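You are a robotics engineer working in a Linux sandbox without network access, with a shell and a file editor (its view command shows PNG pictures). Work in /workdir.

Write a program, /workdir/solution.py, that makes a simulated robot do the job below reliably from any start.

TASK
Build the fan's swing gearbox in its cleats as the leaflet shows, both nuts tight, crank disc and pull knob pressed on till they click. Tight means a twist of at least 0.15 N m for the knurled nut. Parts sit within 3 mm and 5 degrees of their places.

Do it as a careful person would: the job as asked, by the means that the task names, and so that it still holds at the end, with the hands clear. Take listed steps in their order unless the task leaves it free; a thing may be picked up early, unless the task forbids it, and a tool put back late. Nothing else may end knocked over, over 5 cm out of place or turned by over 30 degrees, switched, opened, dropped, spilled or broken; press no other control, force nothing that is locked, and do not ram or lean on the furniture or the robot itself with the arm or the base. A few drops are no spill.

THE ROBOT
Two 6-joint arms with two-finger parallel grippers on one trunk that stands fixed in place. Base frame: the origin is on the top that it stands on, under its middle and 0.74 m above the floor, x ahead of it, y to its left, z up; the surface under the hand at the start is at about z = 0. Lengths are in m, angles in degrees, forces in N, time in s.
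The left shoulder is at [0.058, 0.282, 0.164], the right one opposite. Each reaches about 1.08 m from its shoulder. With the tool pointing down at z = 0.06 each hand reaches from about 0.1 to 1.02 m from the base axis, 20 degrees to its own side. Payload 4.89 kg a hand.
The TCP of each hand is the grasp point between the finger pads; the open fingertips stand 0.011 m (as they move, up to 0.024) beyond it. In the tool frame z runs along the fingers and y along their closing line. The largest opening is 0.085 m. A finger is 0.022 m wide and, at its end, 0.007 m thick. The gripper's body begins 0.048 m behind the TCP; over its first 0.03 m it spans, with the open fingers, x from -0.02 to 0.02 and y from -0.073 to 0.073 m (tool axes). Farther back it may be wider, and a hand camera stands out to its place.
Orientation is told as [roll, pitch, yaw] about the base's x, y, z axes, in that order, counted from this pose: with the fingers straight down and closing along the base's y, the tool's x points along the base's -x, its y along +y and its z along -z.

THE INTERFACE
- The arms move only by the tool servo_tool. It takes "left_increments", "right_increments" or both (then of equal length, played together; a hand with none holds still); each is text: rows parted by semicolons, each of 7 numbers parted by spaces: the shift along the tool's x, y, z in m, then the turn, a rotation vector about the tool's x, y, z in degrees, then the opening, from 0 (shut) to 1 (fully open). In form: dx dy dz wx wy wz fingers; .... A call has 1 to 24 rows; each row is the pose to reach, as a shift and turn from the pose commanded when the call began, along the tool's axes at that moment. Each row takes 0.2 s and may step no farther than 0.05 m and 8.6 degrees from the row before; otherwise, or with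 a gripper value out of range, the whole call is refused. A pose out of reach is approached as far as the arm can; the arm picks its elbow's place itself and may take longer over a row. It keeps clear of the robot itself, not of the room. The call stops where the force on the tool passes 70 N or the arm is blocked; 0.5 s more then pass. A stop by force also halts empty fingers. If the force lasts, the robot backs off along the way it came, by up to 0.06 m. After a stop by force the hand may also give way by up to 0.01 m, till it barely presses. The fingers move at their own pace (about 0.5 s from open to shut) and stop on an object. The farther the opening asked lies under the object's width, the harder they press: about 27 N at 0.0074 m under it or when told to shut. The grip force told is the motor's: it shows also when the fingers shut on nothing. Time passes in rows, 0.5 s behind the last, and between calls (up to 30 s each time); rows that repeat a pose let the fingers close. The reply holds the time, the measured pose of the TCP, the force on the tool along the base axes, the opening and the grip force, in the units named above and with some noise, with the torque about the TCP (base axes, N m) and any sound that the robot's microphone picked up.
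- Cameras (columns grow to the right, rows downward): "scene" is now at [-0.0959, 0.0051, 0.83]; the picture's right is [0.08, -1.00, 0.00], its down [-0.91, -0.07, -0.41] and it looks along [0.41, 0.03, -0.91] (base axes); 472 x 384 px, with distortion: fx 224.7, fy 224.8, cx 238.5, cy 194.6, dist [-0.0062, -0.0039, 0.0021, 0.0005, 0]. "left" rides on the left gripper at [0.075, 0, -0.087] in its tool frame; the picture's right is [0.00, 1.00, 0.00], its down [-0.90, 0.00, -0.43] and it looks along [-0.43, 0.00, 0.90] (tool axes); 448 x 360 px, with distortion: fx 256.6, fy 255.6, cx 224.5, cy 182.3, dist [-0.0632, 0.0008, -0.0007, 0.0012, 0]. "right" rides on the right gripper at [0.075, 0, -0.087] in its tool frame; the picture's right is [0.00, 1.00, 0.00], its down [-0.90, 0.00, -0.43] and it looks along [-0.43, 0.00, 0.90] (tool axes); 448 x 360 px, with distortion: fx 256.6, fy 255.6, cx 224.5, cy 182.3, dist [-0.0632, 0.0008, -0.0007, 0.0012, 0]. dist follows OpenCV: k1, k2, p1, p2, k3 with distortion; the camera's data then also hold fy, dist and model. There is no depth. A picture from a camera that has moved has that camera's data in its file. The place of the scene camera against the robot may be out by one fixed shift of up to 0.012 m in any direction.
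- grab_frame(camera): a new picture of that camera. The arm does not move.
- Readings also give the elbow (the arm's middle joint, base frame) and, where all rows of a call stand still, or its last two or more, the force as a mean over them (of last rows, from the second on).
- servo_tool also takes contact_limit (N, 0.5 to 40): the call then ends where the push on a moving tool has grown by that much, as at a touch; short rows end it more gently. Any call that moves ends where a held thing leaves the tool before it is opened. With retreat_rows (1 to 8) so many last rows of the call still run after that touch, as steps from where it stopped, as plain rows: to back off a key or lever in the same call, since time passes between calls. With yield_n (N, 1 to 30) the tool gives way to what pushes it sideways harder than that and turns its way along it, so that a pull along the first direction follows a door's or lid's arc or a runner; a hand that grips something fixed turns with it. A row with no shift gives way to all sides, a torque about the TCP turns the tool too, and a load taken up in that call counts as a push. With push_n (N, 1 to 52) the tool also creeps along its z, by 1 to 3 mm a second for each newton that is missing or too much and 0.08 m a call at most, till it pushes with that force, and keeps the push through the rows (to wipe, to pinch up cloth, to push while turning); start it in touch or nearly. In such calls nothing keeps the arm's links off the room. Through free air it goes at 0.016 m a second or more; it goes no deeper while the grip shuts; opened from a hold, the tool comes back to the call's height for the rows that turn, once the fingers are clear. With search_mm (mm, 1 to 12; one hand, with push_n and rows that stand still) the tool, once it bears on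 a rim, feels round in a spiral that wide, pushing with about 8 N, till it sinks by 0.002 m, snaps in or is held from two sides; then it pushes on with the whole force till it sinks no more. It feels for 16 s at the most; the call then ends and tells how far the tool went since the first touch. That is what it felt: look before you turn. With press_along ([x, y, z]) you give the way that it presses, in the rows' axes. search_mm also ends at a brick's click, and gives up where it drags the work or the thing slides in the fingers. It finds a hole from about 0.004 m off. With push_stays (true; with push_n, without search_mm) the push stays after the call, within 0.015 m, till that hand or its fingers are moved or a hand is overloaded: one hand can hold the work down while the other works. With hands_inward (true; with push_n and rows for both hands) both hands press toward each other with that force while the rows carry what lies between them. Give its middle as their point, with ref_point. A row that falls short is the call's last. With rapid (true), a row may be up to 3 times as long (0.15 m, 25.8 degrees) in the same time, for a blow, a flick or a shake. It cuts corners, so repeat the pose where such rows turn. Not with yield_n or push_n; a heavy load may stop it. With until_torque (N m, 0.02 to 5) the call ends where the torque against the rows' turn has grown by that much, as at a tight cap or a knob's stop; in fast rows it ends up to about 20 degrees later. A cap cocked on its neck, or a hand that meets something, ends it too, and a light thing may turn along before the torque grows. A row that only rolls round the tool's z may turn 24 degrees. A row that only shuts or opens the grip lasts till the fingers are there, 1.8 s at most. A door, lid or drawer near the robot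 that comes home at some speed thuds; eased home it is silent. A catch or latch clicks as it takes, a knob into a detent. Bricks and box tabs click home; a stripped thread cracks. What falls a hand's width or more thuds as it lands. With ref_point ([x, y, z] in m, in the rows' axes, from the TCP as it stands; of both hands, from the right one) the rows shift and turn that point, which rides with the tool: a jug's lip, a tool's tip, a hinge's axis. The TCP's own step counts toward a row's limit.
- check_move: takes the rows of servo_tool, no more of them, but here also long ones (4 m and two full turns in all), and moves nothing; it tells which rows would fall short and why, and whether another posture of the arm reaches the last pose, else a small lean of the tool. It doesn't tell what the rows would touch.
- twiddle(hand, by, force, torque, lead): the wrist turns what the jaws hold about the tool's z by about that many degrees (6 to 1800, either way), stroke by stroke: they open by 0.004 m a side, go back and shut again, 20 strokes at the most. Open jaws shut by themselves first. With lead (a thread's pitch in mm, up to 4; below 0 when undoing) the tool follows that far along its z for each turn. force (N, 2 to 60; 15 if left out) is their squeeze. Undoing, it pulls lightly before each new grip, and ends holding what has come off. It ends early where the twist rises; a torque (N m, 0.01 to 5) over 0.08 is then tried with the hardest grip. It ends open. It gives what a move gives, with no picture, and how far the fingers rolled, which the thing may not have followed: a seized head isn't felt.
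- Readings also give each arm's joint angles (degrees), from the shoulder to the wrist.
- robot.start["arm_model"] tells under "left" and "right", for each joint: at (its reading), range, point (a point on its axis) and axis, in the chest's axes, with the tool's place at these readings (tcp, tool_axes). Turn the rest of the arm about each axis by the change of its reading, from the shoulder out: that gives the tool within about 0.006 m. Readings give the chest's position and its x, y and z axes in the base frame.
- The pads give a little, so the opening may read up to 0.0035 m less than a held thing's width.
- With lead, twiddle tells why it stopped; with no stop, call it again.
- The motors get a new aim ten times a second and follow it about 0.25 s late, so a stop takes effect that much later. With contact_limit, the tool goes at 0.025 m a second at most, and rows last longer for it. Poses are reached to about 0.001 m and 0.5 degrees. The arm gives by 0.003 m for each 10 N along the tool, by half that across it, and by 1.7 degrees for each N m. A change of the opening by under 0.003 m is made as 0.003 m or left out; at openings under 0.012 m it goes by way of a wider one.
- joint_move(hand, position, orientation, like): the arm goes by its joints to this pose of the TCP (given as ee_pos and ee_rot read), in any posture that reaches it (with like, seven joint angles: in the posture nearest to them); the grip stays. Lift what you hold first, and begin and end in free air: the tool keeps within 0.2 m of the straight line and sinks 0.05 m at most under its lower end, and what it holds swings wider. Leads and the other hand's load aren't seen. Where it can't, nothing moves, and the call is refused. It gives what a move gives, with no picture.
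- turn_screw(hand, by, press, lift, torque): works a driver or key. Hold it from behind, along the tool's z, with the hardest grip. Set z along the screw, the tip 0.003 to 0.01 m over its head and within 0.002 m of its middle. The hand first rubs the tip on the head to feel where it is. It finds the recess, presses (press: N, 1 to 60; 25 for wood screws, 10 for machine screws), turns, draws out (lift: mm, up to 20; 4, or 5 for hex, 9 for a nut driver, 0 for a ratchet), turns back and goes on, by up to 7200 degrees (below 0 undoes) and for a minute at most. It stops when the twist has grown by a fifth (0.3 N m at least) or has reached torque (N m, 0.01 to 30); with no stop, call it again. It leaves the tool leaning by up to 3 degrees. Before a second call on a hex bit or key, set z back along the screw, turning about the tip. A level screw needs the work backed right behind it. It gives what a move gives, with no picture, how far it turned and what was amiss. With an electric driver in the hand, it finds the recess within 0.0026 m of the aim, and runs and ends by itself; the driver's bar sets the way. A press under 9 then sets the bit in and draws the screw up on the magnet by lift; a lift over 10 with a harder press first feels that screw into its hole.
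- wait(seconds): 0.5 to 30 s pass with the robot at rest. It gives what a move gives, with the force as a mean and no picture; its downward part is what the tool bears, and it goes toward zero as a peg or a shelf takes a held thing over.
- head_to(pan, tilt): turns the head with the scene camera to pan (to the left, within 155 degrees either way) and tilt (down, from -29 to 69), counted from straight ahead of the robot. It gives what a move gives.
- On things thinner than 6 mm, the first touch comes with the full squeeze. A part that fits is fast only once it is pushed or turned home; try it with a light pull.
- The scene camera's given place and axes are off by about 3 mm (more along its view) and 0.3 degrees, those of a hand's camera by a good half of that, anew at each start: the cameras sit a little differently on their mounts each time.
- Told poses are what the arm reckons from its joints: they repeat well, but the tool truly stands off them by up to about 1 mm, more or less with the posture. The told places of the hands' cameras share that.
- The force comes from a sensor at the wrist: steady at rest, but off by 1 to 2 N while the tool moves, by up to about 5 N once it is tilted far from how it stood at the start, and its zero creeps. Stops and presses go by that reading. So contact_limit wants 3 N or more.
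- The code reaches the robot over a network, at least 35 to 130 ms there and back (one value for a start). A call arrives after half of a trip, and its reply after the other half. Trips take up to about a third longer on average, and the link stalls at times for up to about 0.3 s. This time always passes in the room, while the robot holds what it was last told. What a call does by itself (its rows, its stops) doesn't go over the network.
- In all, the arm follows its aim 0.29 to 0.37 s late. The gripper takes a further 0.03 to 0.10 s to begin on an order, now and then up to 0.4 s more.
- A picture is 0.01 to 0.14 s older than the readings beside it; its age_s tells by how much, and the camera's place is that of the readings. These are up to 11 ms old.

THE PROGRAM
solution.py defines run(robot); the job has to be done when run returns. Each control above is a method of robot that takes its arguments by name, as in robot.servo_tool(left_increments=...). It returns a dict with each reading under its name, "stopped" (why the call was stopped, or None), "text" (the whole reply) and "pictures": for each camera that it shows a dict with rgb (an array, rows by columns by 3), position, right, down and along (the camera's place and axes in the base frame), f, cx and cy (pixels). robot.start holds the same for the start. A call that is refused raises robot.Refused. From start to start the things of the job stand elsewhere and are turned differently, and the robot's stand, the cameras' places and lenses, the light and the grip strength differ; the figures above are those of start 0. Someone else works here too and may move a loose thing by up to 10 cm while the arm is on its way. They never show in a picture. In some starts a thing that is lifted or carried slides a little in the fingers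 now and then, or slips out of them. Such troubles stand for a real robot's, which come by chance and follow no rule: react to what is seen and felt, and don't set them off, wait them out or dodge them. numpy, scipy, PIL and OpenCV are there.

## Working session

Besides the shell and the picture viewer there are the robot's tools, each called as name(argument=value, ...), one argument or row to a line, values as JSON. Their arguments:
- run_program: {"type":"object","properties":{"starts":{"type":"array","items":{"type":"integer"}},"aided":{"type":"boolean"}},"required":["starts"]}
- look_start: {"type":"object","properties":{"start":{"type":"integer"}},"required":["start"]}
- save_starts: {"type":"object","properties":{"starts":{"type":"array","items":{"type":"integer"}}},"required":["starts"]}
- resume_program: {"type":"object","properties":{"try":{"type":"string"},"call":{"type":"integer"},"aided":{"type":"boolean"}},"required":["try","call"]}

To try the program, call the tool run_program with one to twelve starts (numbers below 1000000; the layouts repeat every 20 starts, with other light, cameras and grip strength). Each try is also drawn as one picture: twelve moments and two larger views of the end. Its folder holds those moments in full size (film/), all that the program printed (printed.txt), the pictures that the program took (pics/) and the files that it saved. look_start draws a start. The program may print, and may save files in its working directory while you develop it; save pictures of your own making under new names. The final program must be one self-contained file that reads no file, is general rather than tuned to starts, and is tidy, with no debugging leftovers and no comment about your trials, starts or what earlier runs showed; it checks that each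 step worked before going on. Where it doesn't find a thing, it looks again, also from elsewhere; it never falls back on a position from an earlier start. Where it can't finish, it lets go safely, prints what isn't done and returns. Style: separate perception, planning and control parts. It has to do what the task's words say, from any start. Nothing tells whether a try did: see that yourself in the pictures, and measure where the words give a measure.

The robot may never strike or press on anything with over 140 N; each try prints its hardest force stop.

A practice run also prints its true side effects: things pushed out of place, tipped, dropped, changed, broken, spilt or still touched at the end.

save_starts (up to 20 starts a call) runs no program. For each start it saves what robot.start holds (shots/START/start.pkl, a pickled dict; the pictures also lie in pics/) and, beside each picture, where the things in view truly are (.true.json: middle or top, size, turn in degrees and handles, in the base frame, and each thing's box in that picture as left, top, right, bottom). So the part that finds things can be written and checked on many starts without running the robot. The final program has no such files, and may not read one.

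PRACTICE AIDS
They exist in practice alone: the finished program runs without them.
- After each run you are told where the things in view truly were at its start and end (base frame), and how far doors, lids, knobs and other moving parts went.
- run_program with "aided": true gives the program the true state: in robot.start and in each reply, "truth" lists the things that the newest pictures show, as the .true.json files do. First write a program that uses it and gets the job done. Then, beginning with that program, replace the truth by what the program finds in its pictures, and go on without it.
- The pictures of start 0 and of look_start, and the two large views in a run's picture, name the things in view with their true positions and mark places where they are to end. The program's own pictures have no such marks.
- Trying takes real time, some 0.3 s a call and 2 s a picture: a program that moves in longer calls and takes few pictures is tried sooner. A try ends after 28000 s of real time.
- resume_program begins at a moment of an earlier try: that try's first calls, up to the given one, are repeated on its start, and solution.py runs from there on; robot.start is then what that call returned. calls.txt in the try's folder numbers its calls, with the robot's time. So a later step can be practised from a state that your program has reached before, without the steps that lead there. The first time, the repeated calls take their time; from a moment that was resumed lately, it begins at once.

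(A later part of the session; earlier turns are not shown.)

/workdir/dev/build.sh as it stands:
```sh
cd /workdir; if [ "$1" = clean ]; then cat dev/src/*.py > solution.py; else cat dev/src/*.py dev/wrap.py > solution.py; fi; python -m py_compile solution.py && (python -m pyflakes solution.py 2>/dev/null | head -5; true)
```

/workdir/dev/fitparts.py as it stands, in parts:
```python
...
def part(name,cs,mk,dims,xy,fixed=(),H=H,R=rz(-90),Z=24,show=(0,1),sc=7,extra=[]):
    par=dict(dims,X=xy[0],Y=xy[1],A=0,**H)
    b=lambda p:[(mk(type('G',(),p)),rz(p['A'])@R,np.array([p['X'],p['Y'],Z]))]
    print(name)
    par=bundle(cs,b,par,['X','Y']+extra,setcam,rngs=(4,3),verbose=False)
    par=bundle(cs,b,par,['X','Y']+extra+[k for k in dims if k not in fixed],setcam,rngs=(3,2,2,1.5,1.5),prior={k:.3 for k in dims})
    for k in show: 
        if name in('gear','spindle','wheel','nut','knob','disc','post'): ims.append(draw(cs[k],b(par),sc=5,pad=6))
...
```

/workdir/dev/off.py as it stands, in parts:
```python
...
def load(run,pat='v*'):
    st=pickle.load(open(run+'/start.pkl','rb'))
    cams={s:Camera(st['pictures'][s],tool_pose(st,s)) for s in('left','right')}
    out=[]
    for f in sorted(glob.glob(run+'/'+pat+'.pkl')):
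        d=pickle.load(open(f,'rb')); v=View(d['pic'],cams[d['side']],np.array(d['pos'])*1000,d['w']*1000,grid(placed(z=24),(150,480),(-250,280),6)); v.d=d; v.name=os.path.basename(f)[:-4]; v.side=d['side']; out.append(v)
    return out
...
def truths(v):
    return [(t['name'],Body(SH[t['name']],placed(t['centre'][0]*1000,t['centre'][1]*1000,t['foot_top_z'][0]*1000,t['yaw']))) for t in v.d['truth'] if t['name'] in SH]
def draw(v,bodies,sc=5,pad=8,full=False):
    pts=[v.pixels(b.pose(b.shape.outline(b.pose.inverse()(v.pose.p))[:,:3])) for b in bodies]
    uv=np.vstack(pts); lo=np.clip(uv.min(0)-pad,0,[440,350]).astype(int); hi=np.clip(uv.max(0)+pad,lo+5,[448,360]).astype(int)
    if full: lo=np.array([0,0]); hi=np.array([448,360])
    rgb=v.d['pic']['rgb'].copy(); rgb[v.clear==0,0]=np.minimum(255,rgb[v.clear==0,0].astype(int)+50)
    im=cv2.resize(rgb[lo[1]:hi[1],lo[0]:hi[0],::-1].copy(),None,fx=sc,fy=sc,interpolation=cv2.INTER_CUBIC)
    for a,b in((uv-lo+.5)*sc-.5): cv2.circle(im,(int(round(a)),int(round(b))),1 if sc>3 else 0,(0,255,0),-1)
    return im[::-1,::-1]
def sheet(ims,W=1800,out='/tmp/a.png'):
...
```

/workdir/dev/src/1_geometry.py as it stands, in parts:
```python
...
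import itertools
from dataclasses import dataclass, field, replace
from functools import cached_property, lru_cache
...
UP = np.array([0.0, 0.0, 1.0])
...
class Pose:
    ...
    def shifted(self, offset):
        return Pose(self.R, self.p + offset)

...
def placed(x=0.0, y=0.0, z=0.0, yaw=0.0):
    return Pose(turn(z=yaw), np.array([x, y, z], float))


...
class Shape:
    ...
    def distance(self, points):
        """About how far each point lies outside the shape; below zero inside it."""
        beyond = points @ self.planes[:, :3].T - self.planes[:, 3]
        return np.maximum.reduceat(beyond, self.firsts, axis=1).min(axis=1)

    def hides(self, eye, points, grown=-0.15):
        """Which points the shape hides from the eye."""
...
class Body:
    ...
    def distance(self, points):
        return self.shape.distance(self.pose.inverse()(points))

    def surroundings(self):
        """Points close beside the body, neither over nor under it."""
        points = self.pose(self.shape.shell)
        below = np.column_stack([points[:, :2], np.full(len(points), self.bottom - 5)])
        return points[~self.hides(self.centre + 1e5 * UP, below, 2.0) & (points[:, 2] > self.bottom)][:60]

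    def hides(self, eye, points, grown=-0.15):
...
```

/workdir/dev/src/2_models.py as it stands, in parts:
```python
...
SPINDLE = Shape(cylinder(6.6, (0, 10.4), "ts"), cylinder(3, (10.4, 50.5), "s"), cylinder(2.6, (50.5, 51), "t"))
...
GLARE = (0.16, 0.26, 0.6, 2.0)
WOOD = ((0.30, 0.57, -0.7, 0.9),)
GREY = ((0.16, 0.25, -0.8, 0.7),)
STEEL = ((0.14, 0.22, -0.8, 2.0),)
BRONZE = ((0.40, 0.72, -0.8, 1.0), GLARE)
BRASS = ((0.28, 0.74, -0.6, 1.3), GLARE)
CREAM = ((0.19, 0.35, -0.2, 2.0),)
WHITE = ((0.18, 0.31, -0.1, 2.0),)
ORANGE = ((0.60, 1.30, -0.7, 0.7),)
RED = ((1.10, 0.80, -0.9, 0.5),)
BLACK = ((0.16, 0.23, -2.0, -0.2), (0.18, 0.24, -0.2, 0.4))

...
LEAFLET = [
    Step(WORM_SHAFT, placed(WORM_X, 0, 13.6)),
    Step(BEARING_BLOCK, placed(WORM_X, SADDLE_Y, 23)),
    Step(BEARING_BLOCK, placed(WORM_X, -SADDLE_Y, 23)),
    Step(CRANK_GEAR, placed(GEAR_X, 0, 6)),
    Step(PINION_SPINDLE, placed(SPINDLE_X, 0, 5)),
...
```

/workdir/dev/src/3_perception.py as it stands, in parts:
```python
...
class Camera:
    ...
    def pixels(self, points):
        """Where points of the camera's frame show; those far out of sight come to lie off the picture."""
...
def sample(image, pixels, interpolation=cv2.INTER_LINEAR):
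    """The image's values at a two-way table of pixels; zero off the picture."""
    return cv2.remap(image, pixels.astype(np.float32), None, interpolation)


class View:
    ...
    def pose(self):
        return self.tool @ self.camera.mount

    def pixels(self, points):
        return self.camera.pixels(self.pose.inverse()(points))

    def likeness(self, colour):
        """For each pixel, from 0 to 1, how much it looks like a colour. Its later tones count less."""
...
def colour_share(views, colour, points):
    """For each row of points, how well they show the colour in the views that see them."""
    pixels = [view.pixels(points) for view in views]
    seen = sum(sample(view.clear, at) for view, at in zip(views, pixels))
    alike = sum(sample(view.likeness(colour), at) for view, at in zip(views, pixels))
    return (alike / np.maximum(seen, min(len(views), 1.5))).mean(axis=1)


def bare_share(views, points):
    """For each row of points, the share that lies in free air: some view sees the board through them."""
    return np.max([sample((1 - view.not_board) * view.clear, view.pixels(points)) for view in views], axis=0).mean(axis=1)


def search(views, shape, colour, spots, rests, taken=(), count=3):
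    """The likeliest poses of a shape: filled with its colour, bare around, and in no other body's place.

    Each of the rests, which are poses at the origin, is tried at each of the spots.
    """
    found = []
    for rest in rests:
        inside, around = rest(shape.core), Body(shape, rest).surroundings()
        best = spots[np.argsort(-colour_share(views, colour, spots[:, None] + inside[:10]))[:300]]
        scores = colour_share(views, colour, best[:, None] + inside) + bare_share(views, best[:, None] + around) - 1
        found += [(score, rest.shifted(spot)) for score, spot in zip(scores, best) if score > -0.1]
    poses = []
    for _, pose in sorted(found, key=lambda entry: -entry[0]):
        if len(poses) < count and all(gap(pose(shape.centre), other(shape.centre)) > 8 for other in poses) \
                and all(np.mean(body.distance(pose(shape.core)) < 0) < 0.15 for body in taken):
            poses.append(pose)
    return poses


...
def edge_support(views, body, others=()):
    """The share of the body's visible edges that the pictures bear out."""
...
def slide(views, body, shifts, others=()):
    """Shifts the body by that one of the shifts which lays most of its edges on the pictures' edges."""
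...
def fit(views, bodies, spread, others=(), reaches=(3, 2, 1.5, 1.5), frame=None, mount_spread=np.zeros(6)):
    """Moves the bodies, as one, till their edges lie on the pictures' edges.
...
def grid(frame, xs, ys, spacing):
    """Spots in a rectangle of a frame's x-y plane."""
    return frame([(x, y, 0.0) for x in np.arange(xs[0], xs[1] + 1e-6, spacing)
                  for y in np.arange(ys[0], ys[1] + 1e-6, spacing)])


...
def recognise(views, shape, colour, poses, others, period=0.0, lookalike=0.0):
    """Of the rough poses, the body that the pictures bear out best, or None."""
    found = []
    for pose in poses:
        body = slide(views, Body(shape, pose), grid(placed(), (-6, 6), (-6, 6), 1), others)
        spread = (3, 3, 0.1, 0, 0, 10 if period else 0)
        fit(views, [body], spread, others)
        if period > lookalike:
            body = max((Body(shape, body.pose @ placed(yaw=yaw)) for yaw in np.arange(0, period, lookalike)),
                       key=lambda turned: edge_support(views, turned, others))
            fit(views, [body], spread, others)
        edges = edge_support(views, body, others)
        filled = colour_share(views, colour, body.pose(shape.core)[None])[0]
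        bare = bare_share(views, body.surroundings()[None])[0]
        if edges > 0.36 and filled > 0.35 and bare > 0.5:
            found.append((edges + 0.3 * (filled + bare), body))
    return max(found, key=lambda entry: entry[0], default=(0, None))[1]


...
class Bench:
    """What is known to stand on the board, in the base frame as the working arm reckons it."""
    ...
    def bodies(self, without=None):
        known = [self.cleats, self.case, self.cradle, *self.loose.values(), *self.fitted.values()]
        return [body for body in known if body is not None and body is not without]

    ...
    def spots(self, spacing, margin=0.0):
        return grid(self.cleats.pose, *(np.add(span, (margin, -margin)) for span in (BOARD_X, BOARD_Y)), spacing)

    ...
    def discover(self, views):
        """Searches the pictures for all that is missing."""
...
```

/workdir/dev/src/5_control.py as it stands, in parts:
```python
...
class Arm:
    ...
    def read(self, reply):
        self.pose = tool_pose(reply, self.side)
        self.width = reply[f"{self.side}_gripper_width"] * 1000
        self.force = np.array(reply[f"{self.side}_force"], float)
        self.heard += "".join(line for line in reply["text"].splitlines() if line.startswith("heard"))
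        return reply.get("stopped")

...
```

```bash
cd /workdir; ls runs; cat > /tmp/t2.py <<'E'
exec(open('/workdir/dev/off.py').read())
import collections
COL={p.name if p.name!='cover' else 'gearbox cover':p.colour for p in [s.part for s in LEAFLET]}
for run in ['runs/016_start1','runs/016_start3','runs/016_start4','runs/016_start7','runs/017_start4']:
    V=load(run); S=collections.defaultdict(list)
    for v in V:
        if 'mount' in v.d: v.camera.mount=Pose(*v.d['mount'])
        T=truths(v)
        for n,b in T:
            if n not in COL or b.pose.p[2]>34: continue
            pts=b.pose(b.shape.core)
            px=v.pixels(pts)[None]; ok=sample(v.clear,px)[0]>.99
            for m,o in T:
                if o is not b: ok&=~o.hides(v.pose.p,pts)
            if ok.sum()<30: continue
            d=np.linalg.norm(v.pose.p-b.centre)
            S[n,d<200].append([*np.median(sample(v.colours,px)[0][ok],axis=0),sample(v.likeness(COL[n]),px)[0][ok].mean()])
    print(run)
    for k in sorted(S):
        a=np.array(S[k]); print('  %-18s %s n%2d'%(k[0],'near' if k[1] else 'far ',len(a)),'br',np.percentile(a[:,0],[0,50,100]),'r',np.percentile(a[:,1],[0,50,100]),'y',np.percentile(a[:,2],[0,50,100]),'like',np.percentile(a[:,3],[0,50]))
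E
python /tmp/t2.py
```

```text
002_start1
003_start0
004_start0
005_start0
006_start0
007_start0
008_start0
009_start0
010_start0
011_start0
012_start0
013_start0
014_start0
015_start0
016_start1
016_start3
016_start4
016_start7
017_start4
runs/016_start1
  bearing block      far  n17 br [-0.25 -0.03  0.29] r [0.38 0.42 0.44] y [0.66 0.74 0.81] like [0.6  0.72]
  clutch ring        far  n 6 br [-0.27 -0.23 -0.2 ] r [1.11 1.16 1.17] y [0.8  0.83 0.85] like [0.74 0.77]
  crank disc         far  n13 br [-0.95 -0.84  0.09] r [0.15 0.17 0.19] y [0.2  0.3  0.35] like [0.38 0.64]
  gearbox cover      far  n 8 br [0.54 0.64 0.73] r [0.19 0.2  0.21] y [0.35 0.37 0.39] like [0.73 0.95]
  knurled nut        far  n10 br [0.06 0.4  1.06] r [0.16 0.31 0.33] y [0.23 0.8  0.84] like [0.21 0.68]
  large crank gear   far  n 9 br [0.19 0.45 0.57] r [0.17 0.18 0.19] y [0.31 0.31 0.38] like [0.87 0.91]
  pinion spindle     far  n 8 br [-0.38 -0.28 -0.1 ] r [0.1  0.11 0.16] y [0.16 0.19 0.27] like [0.71 0.79]
  pull knob          far  n 5 br [0.59 0.69 0.75] r [0.17 0.17 0.18] y [0.3  0.3  0.32] like [0.92 0.93]
  worm shaft         far  n12 br [0.08 0.15 0.3 ] r [0.16 0.17 0.19] y [0.27 0.29 0.32] like [0.6  0.76]
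  worm wheel         far  n 5 br [-0.13 -0.06 -0.  ] r [0.59 0.61 0.62] y [1.25 1.38 1.47] like [0.68 0.84]
runs/016_start3
  bearing block      far  n17 br [-0.53 -0.22  0.11] r [0.3  0.38 0.44] y [0.52 0.67 0.83] like [0.36 0.56]
  clutch ring        far  n 6 br [-0.29 -0.24 -0.22] r [1.08 1.13 1.16] y [0.77 0.81 0.85] like [0.62 0.69]
  crank disc         far  n12 br [-0.89 -0.77  0.03] r [0.15 0.17 0.2 ] y [0.19 0.28 0.33] like [0.46 0.61]
  gearbox cover      far  n 8 br [0.3  0.67 0.81] r [0.16 0.19 0.2 ] y [0.33 0.36 0.39] like [0.76 0.91]
  knurled nut        far  n10 br [0.17 0.39 0.92] r [0.1  0.3  0.32] y [0.17 0.79 0.83] like [0.17 0.69]
  large crank gear   far  n 9 br [0.13 0.32 0.51] r [0.17 0.18 0.19] y [0.3  0.31 0.37] like [0.88 0.89]
  pinion spindle     far  n 8 br [-0.56 -0.32 -0.2 ] r [0.06 0.09 0.13] y [0.12 0.15 0.21] like [0.66 0.81]
  pull knob          far  n 5 br [0.53 0.64 0.74] r [0.17 0.17 0.18] y [0.3  0.31 0.31] like [0.84 0.9 ]
  worm shaft         far  n12 br [-0.2   0.06  0.3 ] r [0.15 0.17 0.18] y [0.25 0.29 0.31] like [0.39 0.74]
  worm wheel         far  n 5 br [-0.14 -0.1  -0.07] r [0.59 0.6  0.62] y [1.25 1.32 1.5 ] like [0.59 0.7 ]
runs/016_start4
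  bearing block      far  n17 br [-0.61  0.11  0.39] r [0.38 0.41 0.44] y [0.64 0.72 0.79] like [0.61 0.72]
  clutch ring        far  n 6 br [-0.25 -0.19 -0.11] r [1.05 1.14 1.17] y [0.73 0.82 0.85] like [0.62 0.72]
  crank disc         far  n13 br [-0.62 -0.36  0.21] r [0.14 0.16 0.17] y [0.17 0.22 0.26] like [0.25 0.88]
  gearbox cover      far  n 9 br [0.44 0.62 0.69] r [0.19 0.19 0.21] y [0.34 0.37 0.42] like [0.74 0.94]
  knurled nut        far  n10 br [0.31 0.7  1.04] r [0.15 0.25 0.31] y [0.23 0.71 0.8 ] like [0.52 0.64]
  large crank gear   far  n10 br [0.29 0.52 0.66] r [0.17 0.18 0.2 ] y [0.29 0.3  0.39] like [0.84 0.88]
  pinion spindle     far  n 8 br [-0.45 -0.14  0.15] r [0.07 0.11 0.17] y [0.13 0.16 0.26] like [0.7  0.81]
  pull knob          far  n 5 br [0.62 0.68 0.74] r [0.17 0.17 0.18] y [0.3  0.3  0.31] like [0.93 0.98]
  worm shaft         far  n13 br [0.07 0.18 0.32] r [0.17 0.18 0.19] y [0.26 0.29 0.33] like [0.6  0.73]
  worm wheel         far  n 5 br [-0.07  0.03  0.12] r [0.57 0.59 0.62] y [1.13 1.32 1.44] like [0.71 0.77]
runs/016_start7
  bearing block      far  n17 br [-0.89 -0.1   0.29] r [0.28 0.39 0.44] y [0.53 0.69 0.78] like [0.41 0.69]
  clutch ring        far  n 6 br [-0.25 -0.17 -0.12] r [1.03 1.13 1.16] y [0.74 0.82 0.83] like [0.65 0.8 ]
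  crank disc         far  n13 br [-0.72 -0.32  0.16] r [0.15 0.16 0.17] y [0.2  0.21 0.26] like [0.48 0.85]
  gearbox cover      far  n 8 br [0.34 0.66 0.69] r [0.19 0.2  0.21] y [0.34 0.37 0.44] like [0.68 0.93]
  knurled nut        far  n10 br [0.43 0.68 0.94] r [0.12 0.25 0.31] y [0.16 0.69 0.82] like [0.23 0.71]
  large crank gear   far  n10 br [-0.06  0.33  0.59] r [0.16 0.17 0.2 ] y [0.28 0.3  0.41] like [0.63 0.8 ]
  pinion spindle     far  n 8 br [-0.8  -0.26  0.11] r [0.01 0.1  0.16] y [0.03 0.14 0.26] like [0.67 0.8 ]
  pull knob          far  n 5 br [0.67 0.76 0.84] r [0.16 0.16 0.17] y [0.29 0.29 0.31] like [0.93 0.93]
  worm shaft         far  n13 br [-0.24  0.03  0.29] r [0.15 0.17 0.19] y [0.24 0.29 0.35] like [0.48 0.72]
  worm wheel         far  n 5 br [-0.09  0.03  0.1 ] r [0.56 0.58 0.61] y [1.17 1.31 1.45] like [0.63 0.7 ]
runs/017_start4
  bearing block      far  n15 br [-0.44 -0.    0.25] r [0.37 0.41 0.44] y [0.64 0.74 0.79] like [0.64 0.72]
  bearing block      near n16 br [-0.19 -0.04  0.43] r [0.39 0.44 0.45] y [0.69 0.78 0.83] like [0.58 0.69]
  clutch ring        far  n21 br [-0.59 -0.25 -0.14] r [1.02 1.16 1.22] y [0.75 0.84 0.88] like [0.64 0.75]
  clutch ring        near n 8 br [-0.41 -0.27 -0.23] r [1.11 1.18 1.21] y [0.81 0.85 0.89] like [0.66 0.75]
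  crank disc         far  n28 br [-0.62 -0.25  0.23] r [0.13 0.15 0.17] y [0.16 0.2  0.25] like [0.24 0.78]
  crank disc         near n10 br [-0.78 -0.55  0.04] r [0.15 0.17 0.19] y [0.19 0.25 0.33] like [0.39 0.62]
  gearbox cover      far  n 8 br [0.52 0.56 0.7 ] r [0.19 0.2  0.2 ] y [0.36 0.37 0.39] like [0.81 0.93]
  gearbox cover      near n 3 br [0.33 0.33 0.38] r [0.21 0.21 0.22] y [0.44 0.44 0.44] like [0.67 0.68]
  knurled nut        far  n17 br [-0.06  0.61  1.  ] r [0.15 0.29 0.36] y [0.22 0.75 0.93] like [0.29 0.5 ]
  knurled nut        near n21 br [-0.15  0.12  0.87] r [0.15 0.34 0.37] y [0.36 0.88 0.97] like [0.25 0.48]
  large crank gear   far  n17 br [0.01 0.44 0.73] r [0.16 0.18 0.2 ] y [0.28 0.31 0.39] like [0.77 0.88]
  large crank gear   near n20 br [0.12 0.32 0.66] r [0.17 0.19 0.21] y [0.3  0.38 0.41] like [0.69 0.88]
  pinion spindle     far  n13 br [-0.52 -0.27 -0.17] r [0.05 0.11 0.13] y [0.05 0.15 0.19] like [0.59 0.78]
  pinion spindle     near n15 br [-0.38 -0.22  0.2 ] r [0.05 0.09 0.19] y [0.07 0.13 0.32] like [0.58 0.67]
  pull knob          far  n12 br [-0.04  0.57  0.72] r [0.15 0.17 0.18] y [0.26 0.3  0.34] like [0.74 0.94]
  pull knob          near n10 br [0.3  0.65 1.03] r [0.15 0.17 0.2 ] y [0.21 0.29 0.39] like [0.54 0.91]
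  worm shaft         far  n12 br [0.05 0.25 0.42] r [0.16 0.18 0.18] y [0.25 0.28 0.34] like [0.57 0.72]
  worm shaft         near n 3 br [0.22 0.27 0.29] r [0.18 0.18 0.18] y [0.31 0.32 0.32] like [0.65 0.67]
  worm wheel         far  n13 br [-0.17  0.    0.11] r [0.58 0.62 0.65] y [1.21 1.44 1.5 ] like [0.56 0.72]
  worm wheel         near n10 br [-0.14  0.    0.11] r [0.6  0.62 0.63] y [1.27 1.45 1.47] like [0.67 0.72]
```

```bash
cd /workdir; python - <<'E'
import re
p='dev/src/2_models.py'; s=open(p).read()
s=s.replace("GREY = ((0.16, 0.25, -0.8, 0.7),)\n","")
s=s.replace("BRONZE = ((0.40, 0.72, -0.8, 1.0), GLARE)","BRONZE = ((0.41, 0.75, -0.9, 1.0), GLARE)")
s=s.replace("BRASS = ((0.28, 0.74, -0.6, 1.3), GLARE)","BRASS = ((0.32, 0.85, -0.6, 1.3), (0.22, 0.55, 0.5, 2.0), GLARE)")
s=s.replace("CREAM = ((0.19, 0.35, -0.2, 2.0),)","CREAM = ((0.19, 0.37, -0.2, 2.0),)")
s=s.replace("ORANGE = ((0.60, 1.30, -0.7, 0.7),)","ORANGE = ((0.61, 1.38, -0.7, 0.7),)")
s=s.replace("RED = ((1.10, 0.80, -0.9, 0.5),)","RED = ((1.14, 0.83, -0.9, 0.5),)")
s=s.replace("BLACK = ((0.16, 0.23, -2.0, -0.2), (0.18, 0.24, -0.2, 0.4))","BLACK = ((0.16, 0.26, -2.0, -0.2), (0.17, 0.22, -0.2, 0.4))")
open(p,'w').write(s)
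p='dev/src/1_geometry.py'; s=open(p).read()
s=s.replace("dataclass, field, replace","dataclass, replace")
open(p,'w').write(s)
E
cat > /tmp/t3.py <<'E'
exec(open('/workdir/dev/off.py').read())
V=load('runs/017_start4','v01[5-9]')
for v in V: v.camera.mount=Pose(*v.d['mount'])
b=Body(SPINDLE,placed(327,160,24))
b=slide(V,b,grid(placed(),(-6,6),(-6,6),1)); fit(V,[b],(3,3,.1,0,0,0))
print(b.pose.p,edge_support(V,b),colour_share(V,STEEL,b.pose(b.shape.core)[None]),bare_share(V,b.surroundings()[None]))
bench=Bench(placed(242.3,-35.1,24.6,-90))
bench.discover(V)
print({st.part.name:b.pose.p for st,b in bench.loose.items()})
P=search(V,SPINDLE,STEEL,bench.spots(3),[placed()],bench.bodies(),count=8)
print([p.p for p in P])
sheet([draw(v,[b],2,full=True) for v in V])
E
python /tmp/t3.py
```

```text
[326.41 160.4   24.01] 0.5227540528017156 [0.79] [1.]
{'cover': array([ 318.35, -165.21,   24.55]), 'worm shaft': array([227.31,  85.26,  33.38]), 'large crank gear': array([322.46,  89.99,  24.62]), 'worm wheel': array([216.7 , 219.7 ,  24.63]), 'bearing block': array([207.03, 149.74,  24.61]), 'clutch ring': array([286.62, 219.96,  24.63])}
[]
```

View /tmp/a.png

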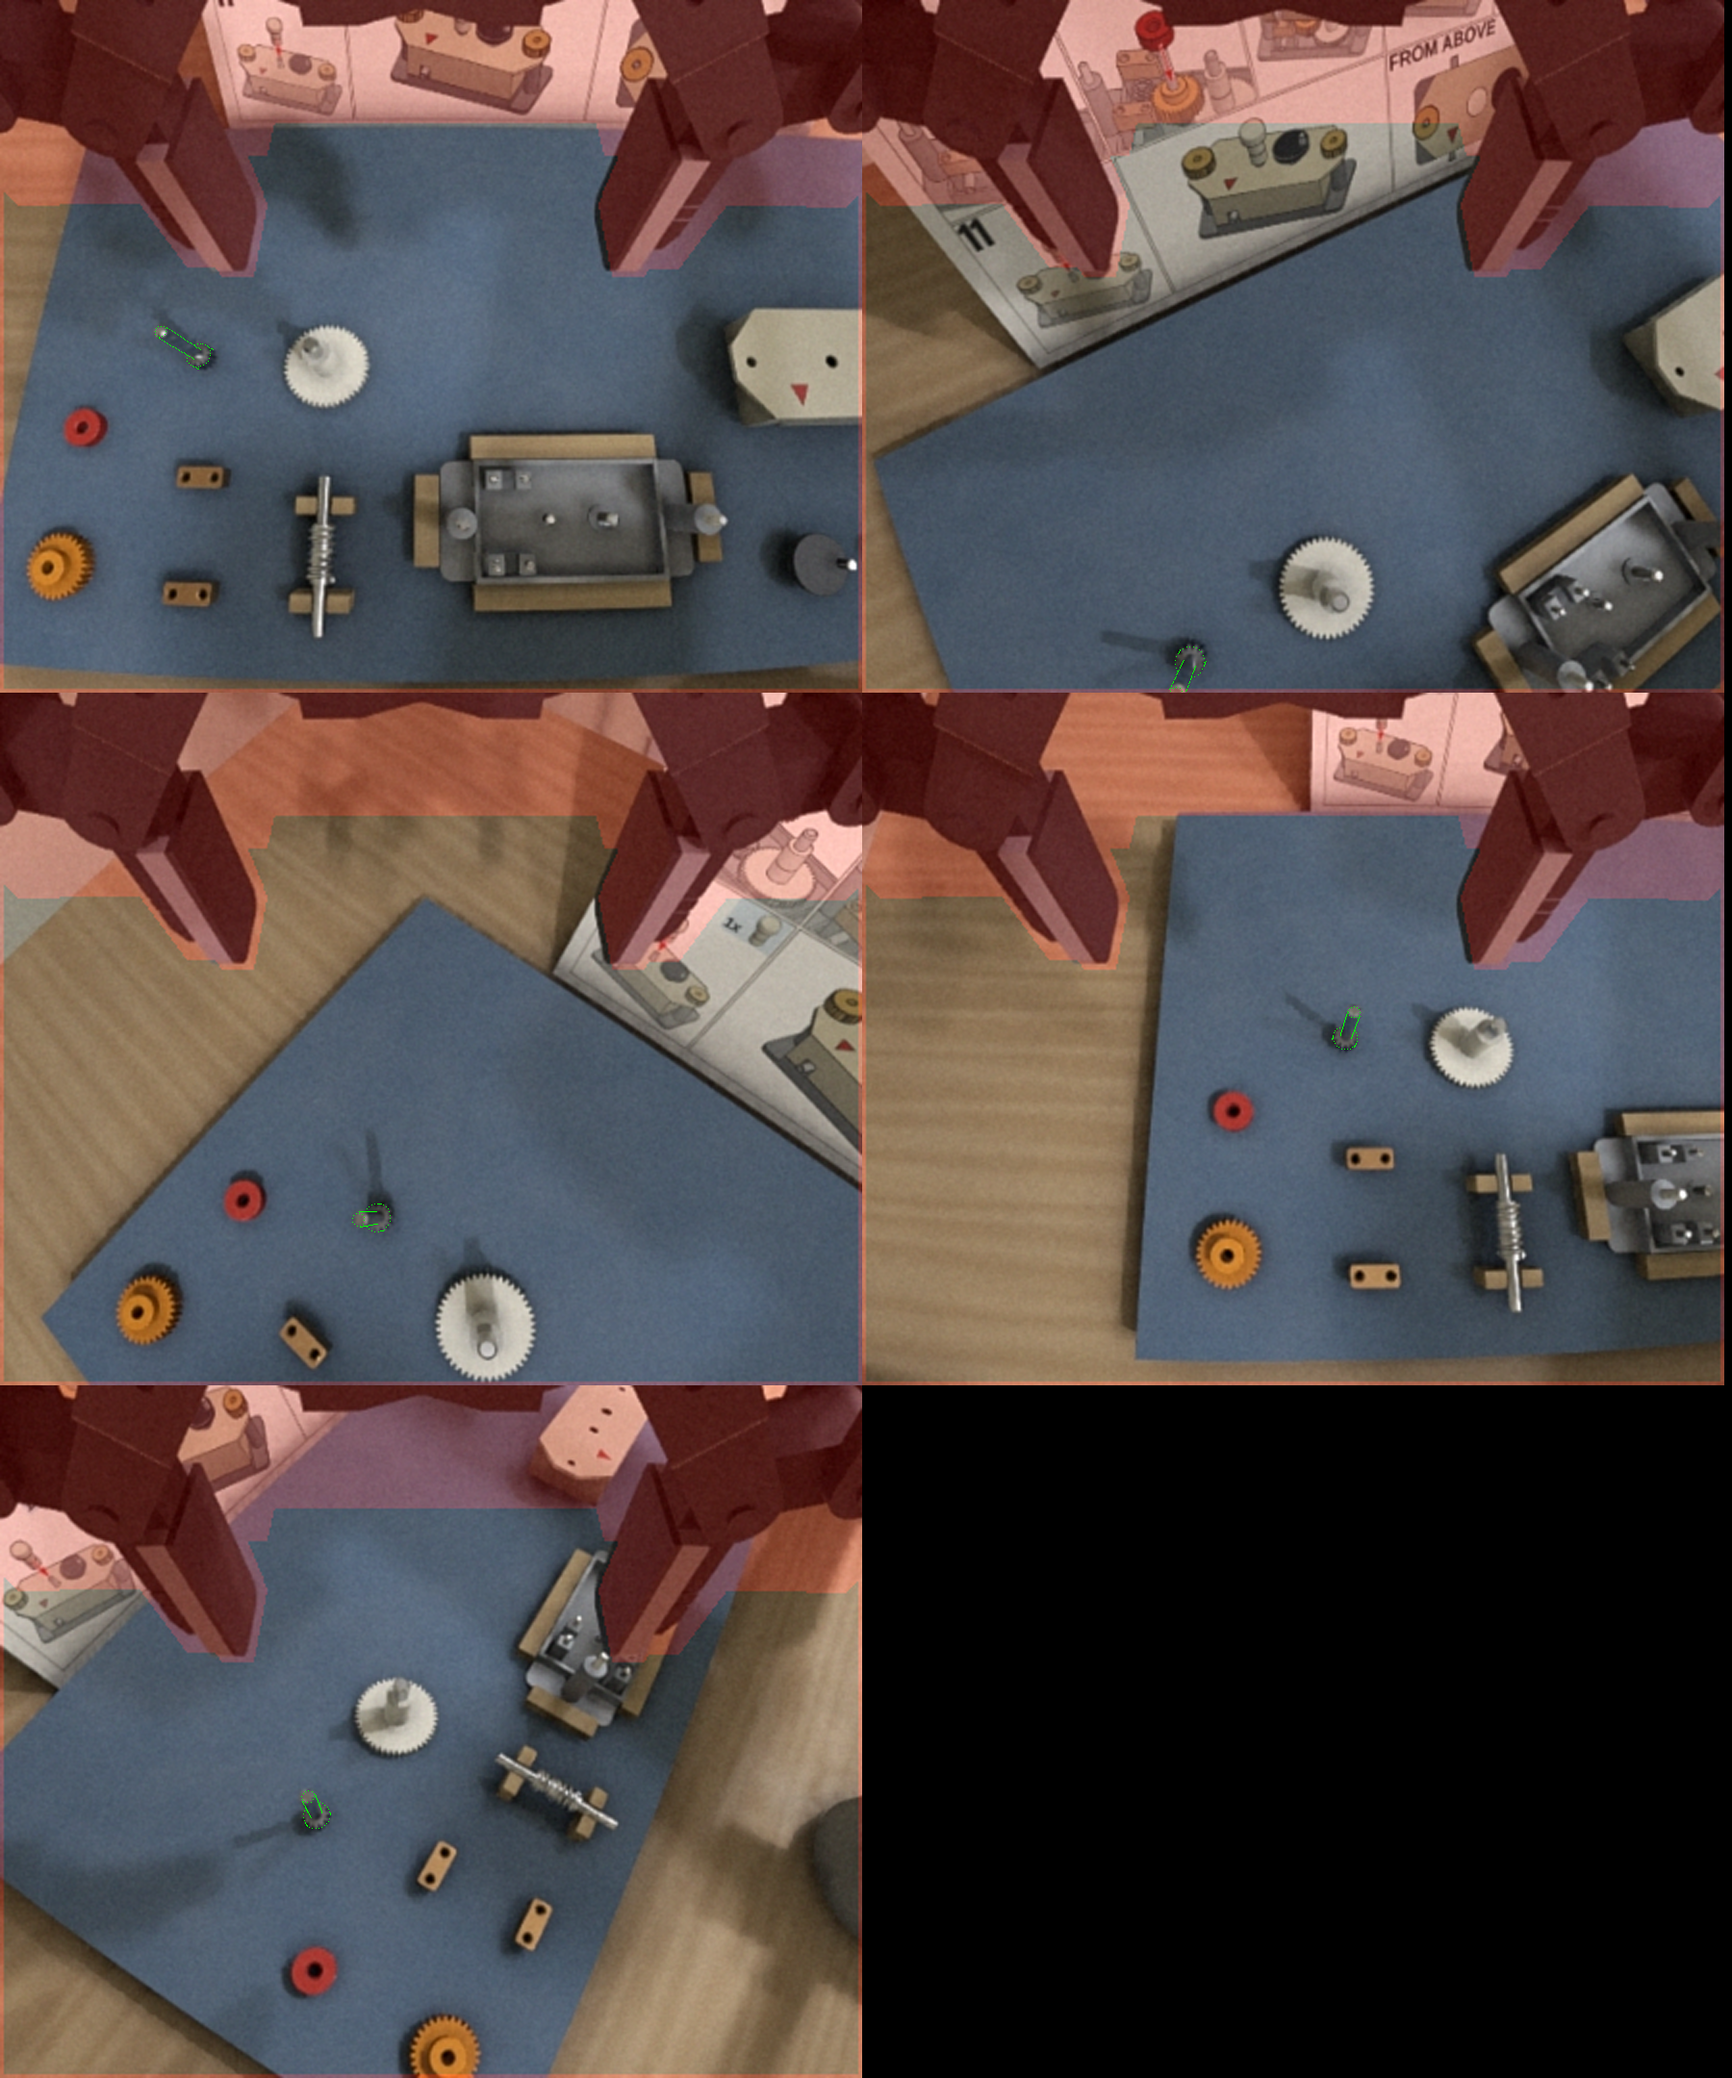

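```bash
cd /workdir; python - <<'E'
p='dev/src/3_perception.py'; s=open(p).read()
old=s[s.index('    found = []\n    for rest in rests:'):s.index('    poses = []\n    for _, pose in sorted(found')]
new='''    def merit(places, inside, around):
        return colour_share(views, colour, places[:, None] + inside) + bare_share(views, places[:, None] + around) - 1

    for body in taken:
        spots = spots[body.distance(spots + 3 * UP) > 0]
    found = []
    for rest in rests:
        inside, around = rest(shape.core), Body(shape, rest).surroundings()
        best = spots[colour_share(views, colour, spots[:, None] + inside[:5]) > 0.15]
        if len(best):
            best = best[np.argsort(-merit(best, inside[:12], around[:12]))[:200]]
            found += [(score, rest.shifted(spot)) for score, spot in zip(merit(best, inside, around), best) if score > -0.1]
'''
s=s.replace(old,new)
s=s.replace('''        if edges > 0.36 and filled > 0.35 and bare > 0.5:''','''        if edges > 0.36 and filled > 0.3 and bare > 0.5 and in_sight(views, body):''')
s=s.replace('''def search(views''','''def in_sight(views, body):
    """Whether the views show about all of a body."""
    corners = body.pose(body.shape.corners)[None]
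    return np.max([sample(view.clear, view.pixels(corners)) for view in views], axis=0).mean() > 0.9


def search(views''')
open(p,'w').write(s)
E
cat > /tmp/t4.py <<'E'
exec(open('/workdir/dev/off.py').read())
import time
for run,pat in [('runs/017_start4','v01[5-9]'),('runs/017_start4','v0{06,07,08,09,10}'),('runs/017_start4','v10[0-2]')]:
    V=load(run,pat) if '{' not in pat else load(run,'v00[6-9]')+load(run,'v010')
    for v in V: v.camera.mount=Pose(*v.d['mount'])
    bench=Bench(placed(242.3,-35.1,24.2,-90)); t=time.time()
    bench.discover(V)
    print([(st.part.name,b.pose.p.round().tolist()) for st,b in bench.loose.items()],time.time()-t)
E
python /tmp/t4.py; sh dev/build.sh
```

```text
[('worm shaft', [227.0, 85.0, 33.0]), ('large crank gear', [322.0, 90.0, 24.0]), ('pinion spindle', [326.0, 160.0, 24.0]), ('crank disc', [218.0, -161.0, 24.0]), ('worm wheel', [217.0, 220.0, 24.0]), ('bearing block', [262.0, 150.0, 24.0]), ('bearing block', [207.0, 150.0, 24.0]), ('clutch ring', [287.0, 220.0, 24.0])] 5.8939149379730225
[('cover', [317.0, -185.0, 24.0]), ('large crank gear', [322.0, 90.0, 24.0]), ('pull knob', [217.0, -220.0, 24.0]), ('crank disc', [217.0, -160.0, 24.0]), ('knurled nut', [267.0, -285.0, 24.0]), ('knurled nut', [207.0, -285.0, 24.0])] 6.835902452468872
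[('crank disc', [217.0, -160.0, 24.0]), ('knurled nut', [325.0, -113.0, 24.0])] 4.034303426742554
```

run_program(
  starts=[1,2,3],
  aided=true,
)

```text
start 1: the program ran to its end; ended at 1173 s after 848 calls; force stops 0; side effects: none; picture: runs/018_start1/film.png
truly, at the start (base frame, m): worm shaft middle [0.227, 0.185, 0.039], turned -90.0 degrees; bearing block middle [0.207, 0.25, 0.03], turned -90.0 degrees; bearing block middle [0.262, 0.25, 0.03], turned -90.0 degrees; large crank gear middle [0.322, 0.19, 0.047], turned -90.0 degrees; pinion spindle middle [0.327, 0.26, 0.05], turned -90.0 degrees; clutch ring middle [0.287, 0.32, 0.028], turned -90.0 degrees; gearbox cover middle [0.317, -0.085, 0.039], turned -90.0 degrees; knurled nut middle [0.207, -0.185, 0.031], turned -90.0 degrees; knurled nut middle [0.267, -0.185, 0.031], turned -90.0 degrees; crank disc middle [0.217, -0.06, 0.035], turned -90.0 degrees; pull knob middle [0.217, -0.12, 0.04], turned -90.0 degrees; leaflet middle [0.601, 0.048, 0.133], turned -91.0 degrees; blue job board middle [0.327, 0.065, 0.02], turned -90.0 degrees; gear case middle [0.242, 0.065, 0.05], turned -90.0 degrees
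truly, at the end (base frame, m): worm shaft middle [0.241, 0.097, 0.044], turned -90.0 degrees; bearing block middle [0.223, 0.097, 0.053], turned -90.0 degrees; bearing block middle [0.261, 0.097, 0.053], turned -90.0 degrees; large crank gear middle [0.243, 0.047, 0.053], turned -89.0 degrees; pinion spindle middle [0.242, 0.076, 0.055], turned -90.0 degrees; worm wheel middle [0.242, 0.075, 0.047], turned 0.0 degrees; clutch ring middle [0.242, 0.075, 0.058], turned 0.0 degrees; gearbox cover middle [0.242, 0.066, 0.051], turned -90.0 degrees; knurled nut middle [0.242, 0.12, 0.072], turned -116.0 degrees; knurled nut middle [0.243, 0.01, 0.072], turned -126.0 degrees; crank disc middle [0.243, 0.047, 0.077], turned -88.0 degrees; pull knob middle [0.242, 0.076, 0.086], turned -90.0 degrees; blue work shorts middle [0.49, -0.447, 0.004], its own corners (two of the hem, then the upper outer ends) [[0.254, -0.263, 0.002], [0.253, -0.274, 0.008], [0.731, -0.392, 0.007], [0.731, -0.388, -0.002]], the middle of its top edge [0.73, -0.587, 0.0], 53% lying open; leaflet middle [0.601, 0.048, 0.133], turned -91.0 degrees; blue job board middle [0.327, 0.065, 0.02], turned -90.0 degrees; gear case middle [0.242, 0.065, 0.05], turned -90.0 degrees
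The gearbox is built.
 real 1366 cpu 30

start 2: the program ran to its end; ended at 1030 s after 619 calls; force stops 0; side effects: none; picture: runs/018_start2/film.png
truly, at the start (base frame, m): worm shaft middle [0.227, 0.135, 0.039], turned -90.0 degrees; bearing block middle [0.207, 0.2, 0.03], turned -90.0 degrees; bearing block middle [0.262, 0.2, 0.03], turned -90.0 degrees; large crank gear middle [0.322, 0.14, 0.047], turned -90.0 degrees; pinion spindle middle [0.327, 0.21, 0.05], turned -90.0 degrees; worm wheel middle [0.217, 0.27, 0.032], turned -90.0 degrees; clutch ring middle [0.287, 0.27, 0.028], turned -90.0 degrees; gearbox cover middle [0.317, -0.135, 0.039], turned -90.0 degrees; knurled nut middle [0.207, -0.235, 0.031], turned -90.0 degrees; knurled nut middle [0.267, -0.235, 0.031], turned -90.0 degrees; crank disc middle [0.217, -0.11, 0.035], turned -90.0 degrees; pull knob middle [0.217, -0.17, 0.04], turned -90.0 degrees; leaflet middle [0.602, 0.016, 0.133], turned -90.0 degrees; blue job board middle [0.327, 0.015, 0.02], turned -90.0 degrees; gear case middle [0.242, 0.015, 0.05], turned -90.0 degrees
truly, at the end (base frame, m): worm shaft middle [0.242, 0.046, 0.044], turned -90.0 degrees; bearing block middle [0.223, 0.046, 0.053], turned -90.0 degrees; bearing block middle [0.261, 0.046, 0.053], turned -90.0 degrees; large crank gear middle [0.243, -0.003, 0.053], turned -88.0 degrees; pinion spindle middle [0.242, 0.025, 0.055], turned -90.0 degrees; worm wheel middle [0.242, 0.024, 0.047], turned -30.0 degrees; clutch ring middle [0.242, 0.024, 0.058], turned -180.0 degrees; gearbox cover middle [0.242, 0.014, 0.051], turned -90.0 degrees; knurled nut middle [0.242, 0.07, 0.072], turned -129.0 degrees; knurled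 nut middle [0.243, -0.04, 0.072], turned -123.0 degrees; crank disc middle [0.243, -0.003, 0.077], turned -89.0 degrees; pull knob middle [0.242, 0.025, 0.086], turned -90.0 degrees; blue work shorts middle [0.49, -0.497, 0.004], its own corners (two of the hem, then the upper outer ends) [[0.254, -0.313, 0.002], [0.253, -0.324, 0.008], [0.731, -0.442, 0.007], [0.731, -0.438, -0.002]], the middle of its top edge [0.73, -0.637, 0.0], 53% lying open; leaflet middle [0.602, 0.016, 0.133], turned -90.0 degrees; blue job board middle [0.327, 0.015, 0.02], turned -90.0 degrees; gear case middle [0.242, 0.015, 0.05], turned -90.0 degrees
The gearbox is built.
 real 1267 cpu 27

start 3: the program ran to its end; ended at 1217 s after 1096 calls; force stops 0; side effects: none; picture: runs/018_start3/film.png
truly, at the start (base frame, m): worm shaft middle [0.177, 0.135, 0.039], turned -90.0 degrees; bearing block middle [0.157, 0.2, 0.03], turned -90.0 degrees; bearing block middle [0.212, 0.2, 0.03], turned -90.0 degrees; large crank gear middle [0.272, 0.14, 0.047], turned -90.0 degrees; pinion spindle middle [0.277, 0.21, 0.05], turned -90.0 degrees; worm wheel middle [0.167, 0.27, 0.032], turned -90.0 degrees; clutch ring middle [0.237, 0.27, 0.028], turned -90.0 degrees; gearbox cover middle [0.267, -0.135, 0.039], turned -90.0 degrees; knurled nut middle [0.157, -0.235, 0.031], turned -90.0 degrees; knurled nut middle [0.217, -0.235, 0.031], turned -90.0 degrees; crank disc middle [0.167, -0.11, 0.035], turned -90.0 degrees; pull knob middle [0.167, -0.17, 0.04], turned -90.0 degrees; leaflet middle [0.547, 0.015, 0.133], turned -90.0 degrees; blue job board middle [0.277, 0.015, 0.02], turned -90.0 degrees
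truly, at the end (base frame, m): worm shaft middle [0.192, 0.047, 0.044], turned -90.0 degrees; bearing block middle [0.173, 0.047, 0.053], turned -90.0 degrees; bearing block middle [0.211, 0.047, 0.053], turned -90.0 degrees; large crank gear middle [0.192, -0.002, 0.053], turned -91.0 degrees; pinion spindle middle [0.192, 0.025, 0.055], turned -91.0 degrees; worm wheel middle [0.192, 0.025, 0.047], turned 179.0 degrees; clutch ring middle [0.192, 0.025, 0.058], turned -1.0 degrees; gearbox cover middle [0.192, 0.016, 0.051], turned -91.0 degrees; knurled nut middle [0.193, 0.07, 0.072], turned -116.0 degrees; knurled nut middle [0.192, -0.04, 0.072], turned -121.0 degrees; crank disc middle [0.192, -0.002, 0.077], turned -89.0 degrees; pull knob middle [0.192, 0.025, 0.086], turned -90.0 degrees; blue work shorts middle [0.44, -0.497, 0.004], its own corners (two of the hem, then the upper outer ends) [[0.204, -0.313, 0.002], [0.203, -0.324, 0.008], [0.681, -0.442, 0.007], [0.681, -0.438, -0.002]], the middle of its top edge [0.68, -0.637, 0.0], 53% lying open; leaflet middle [0.547, 0.015, 0.133], turned -90.0 degrees; blue job board middle [0.277, 0.015, 0.02], turned -90.0 degrees
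The gearbox is built.
 real 1437 cpu 36
```

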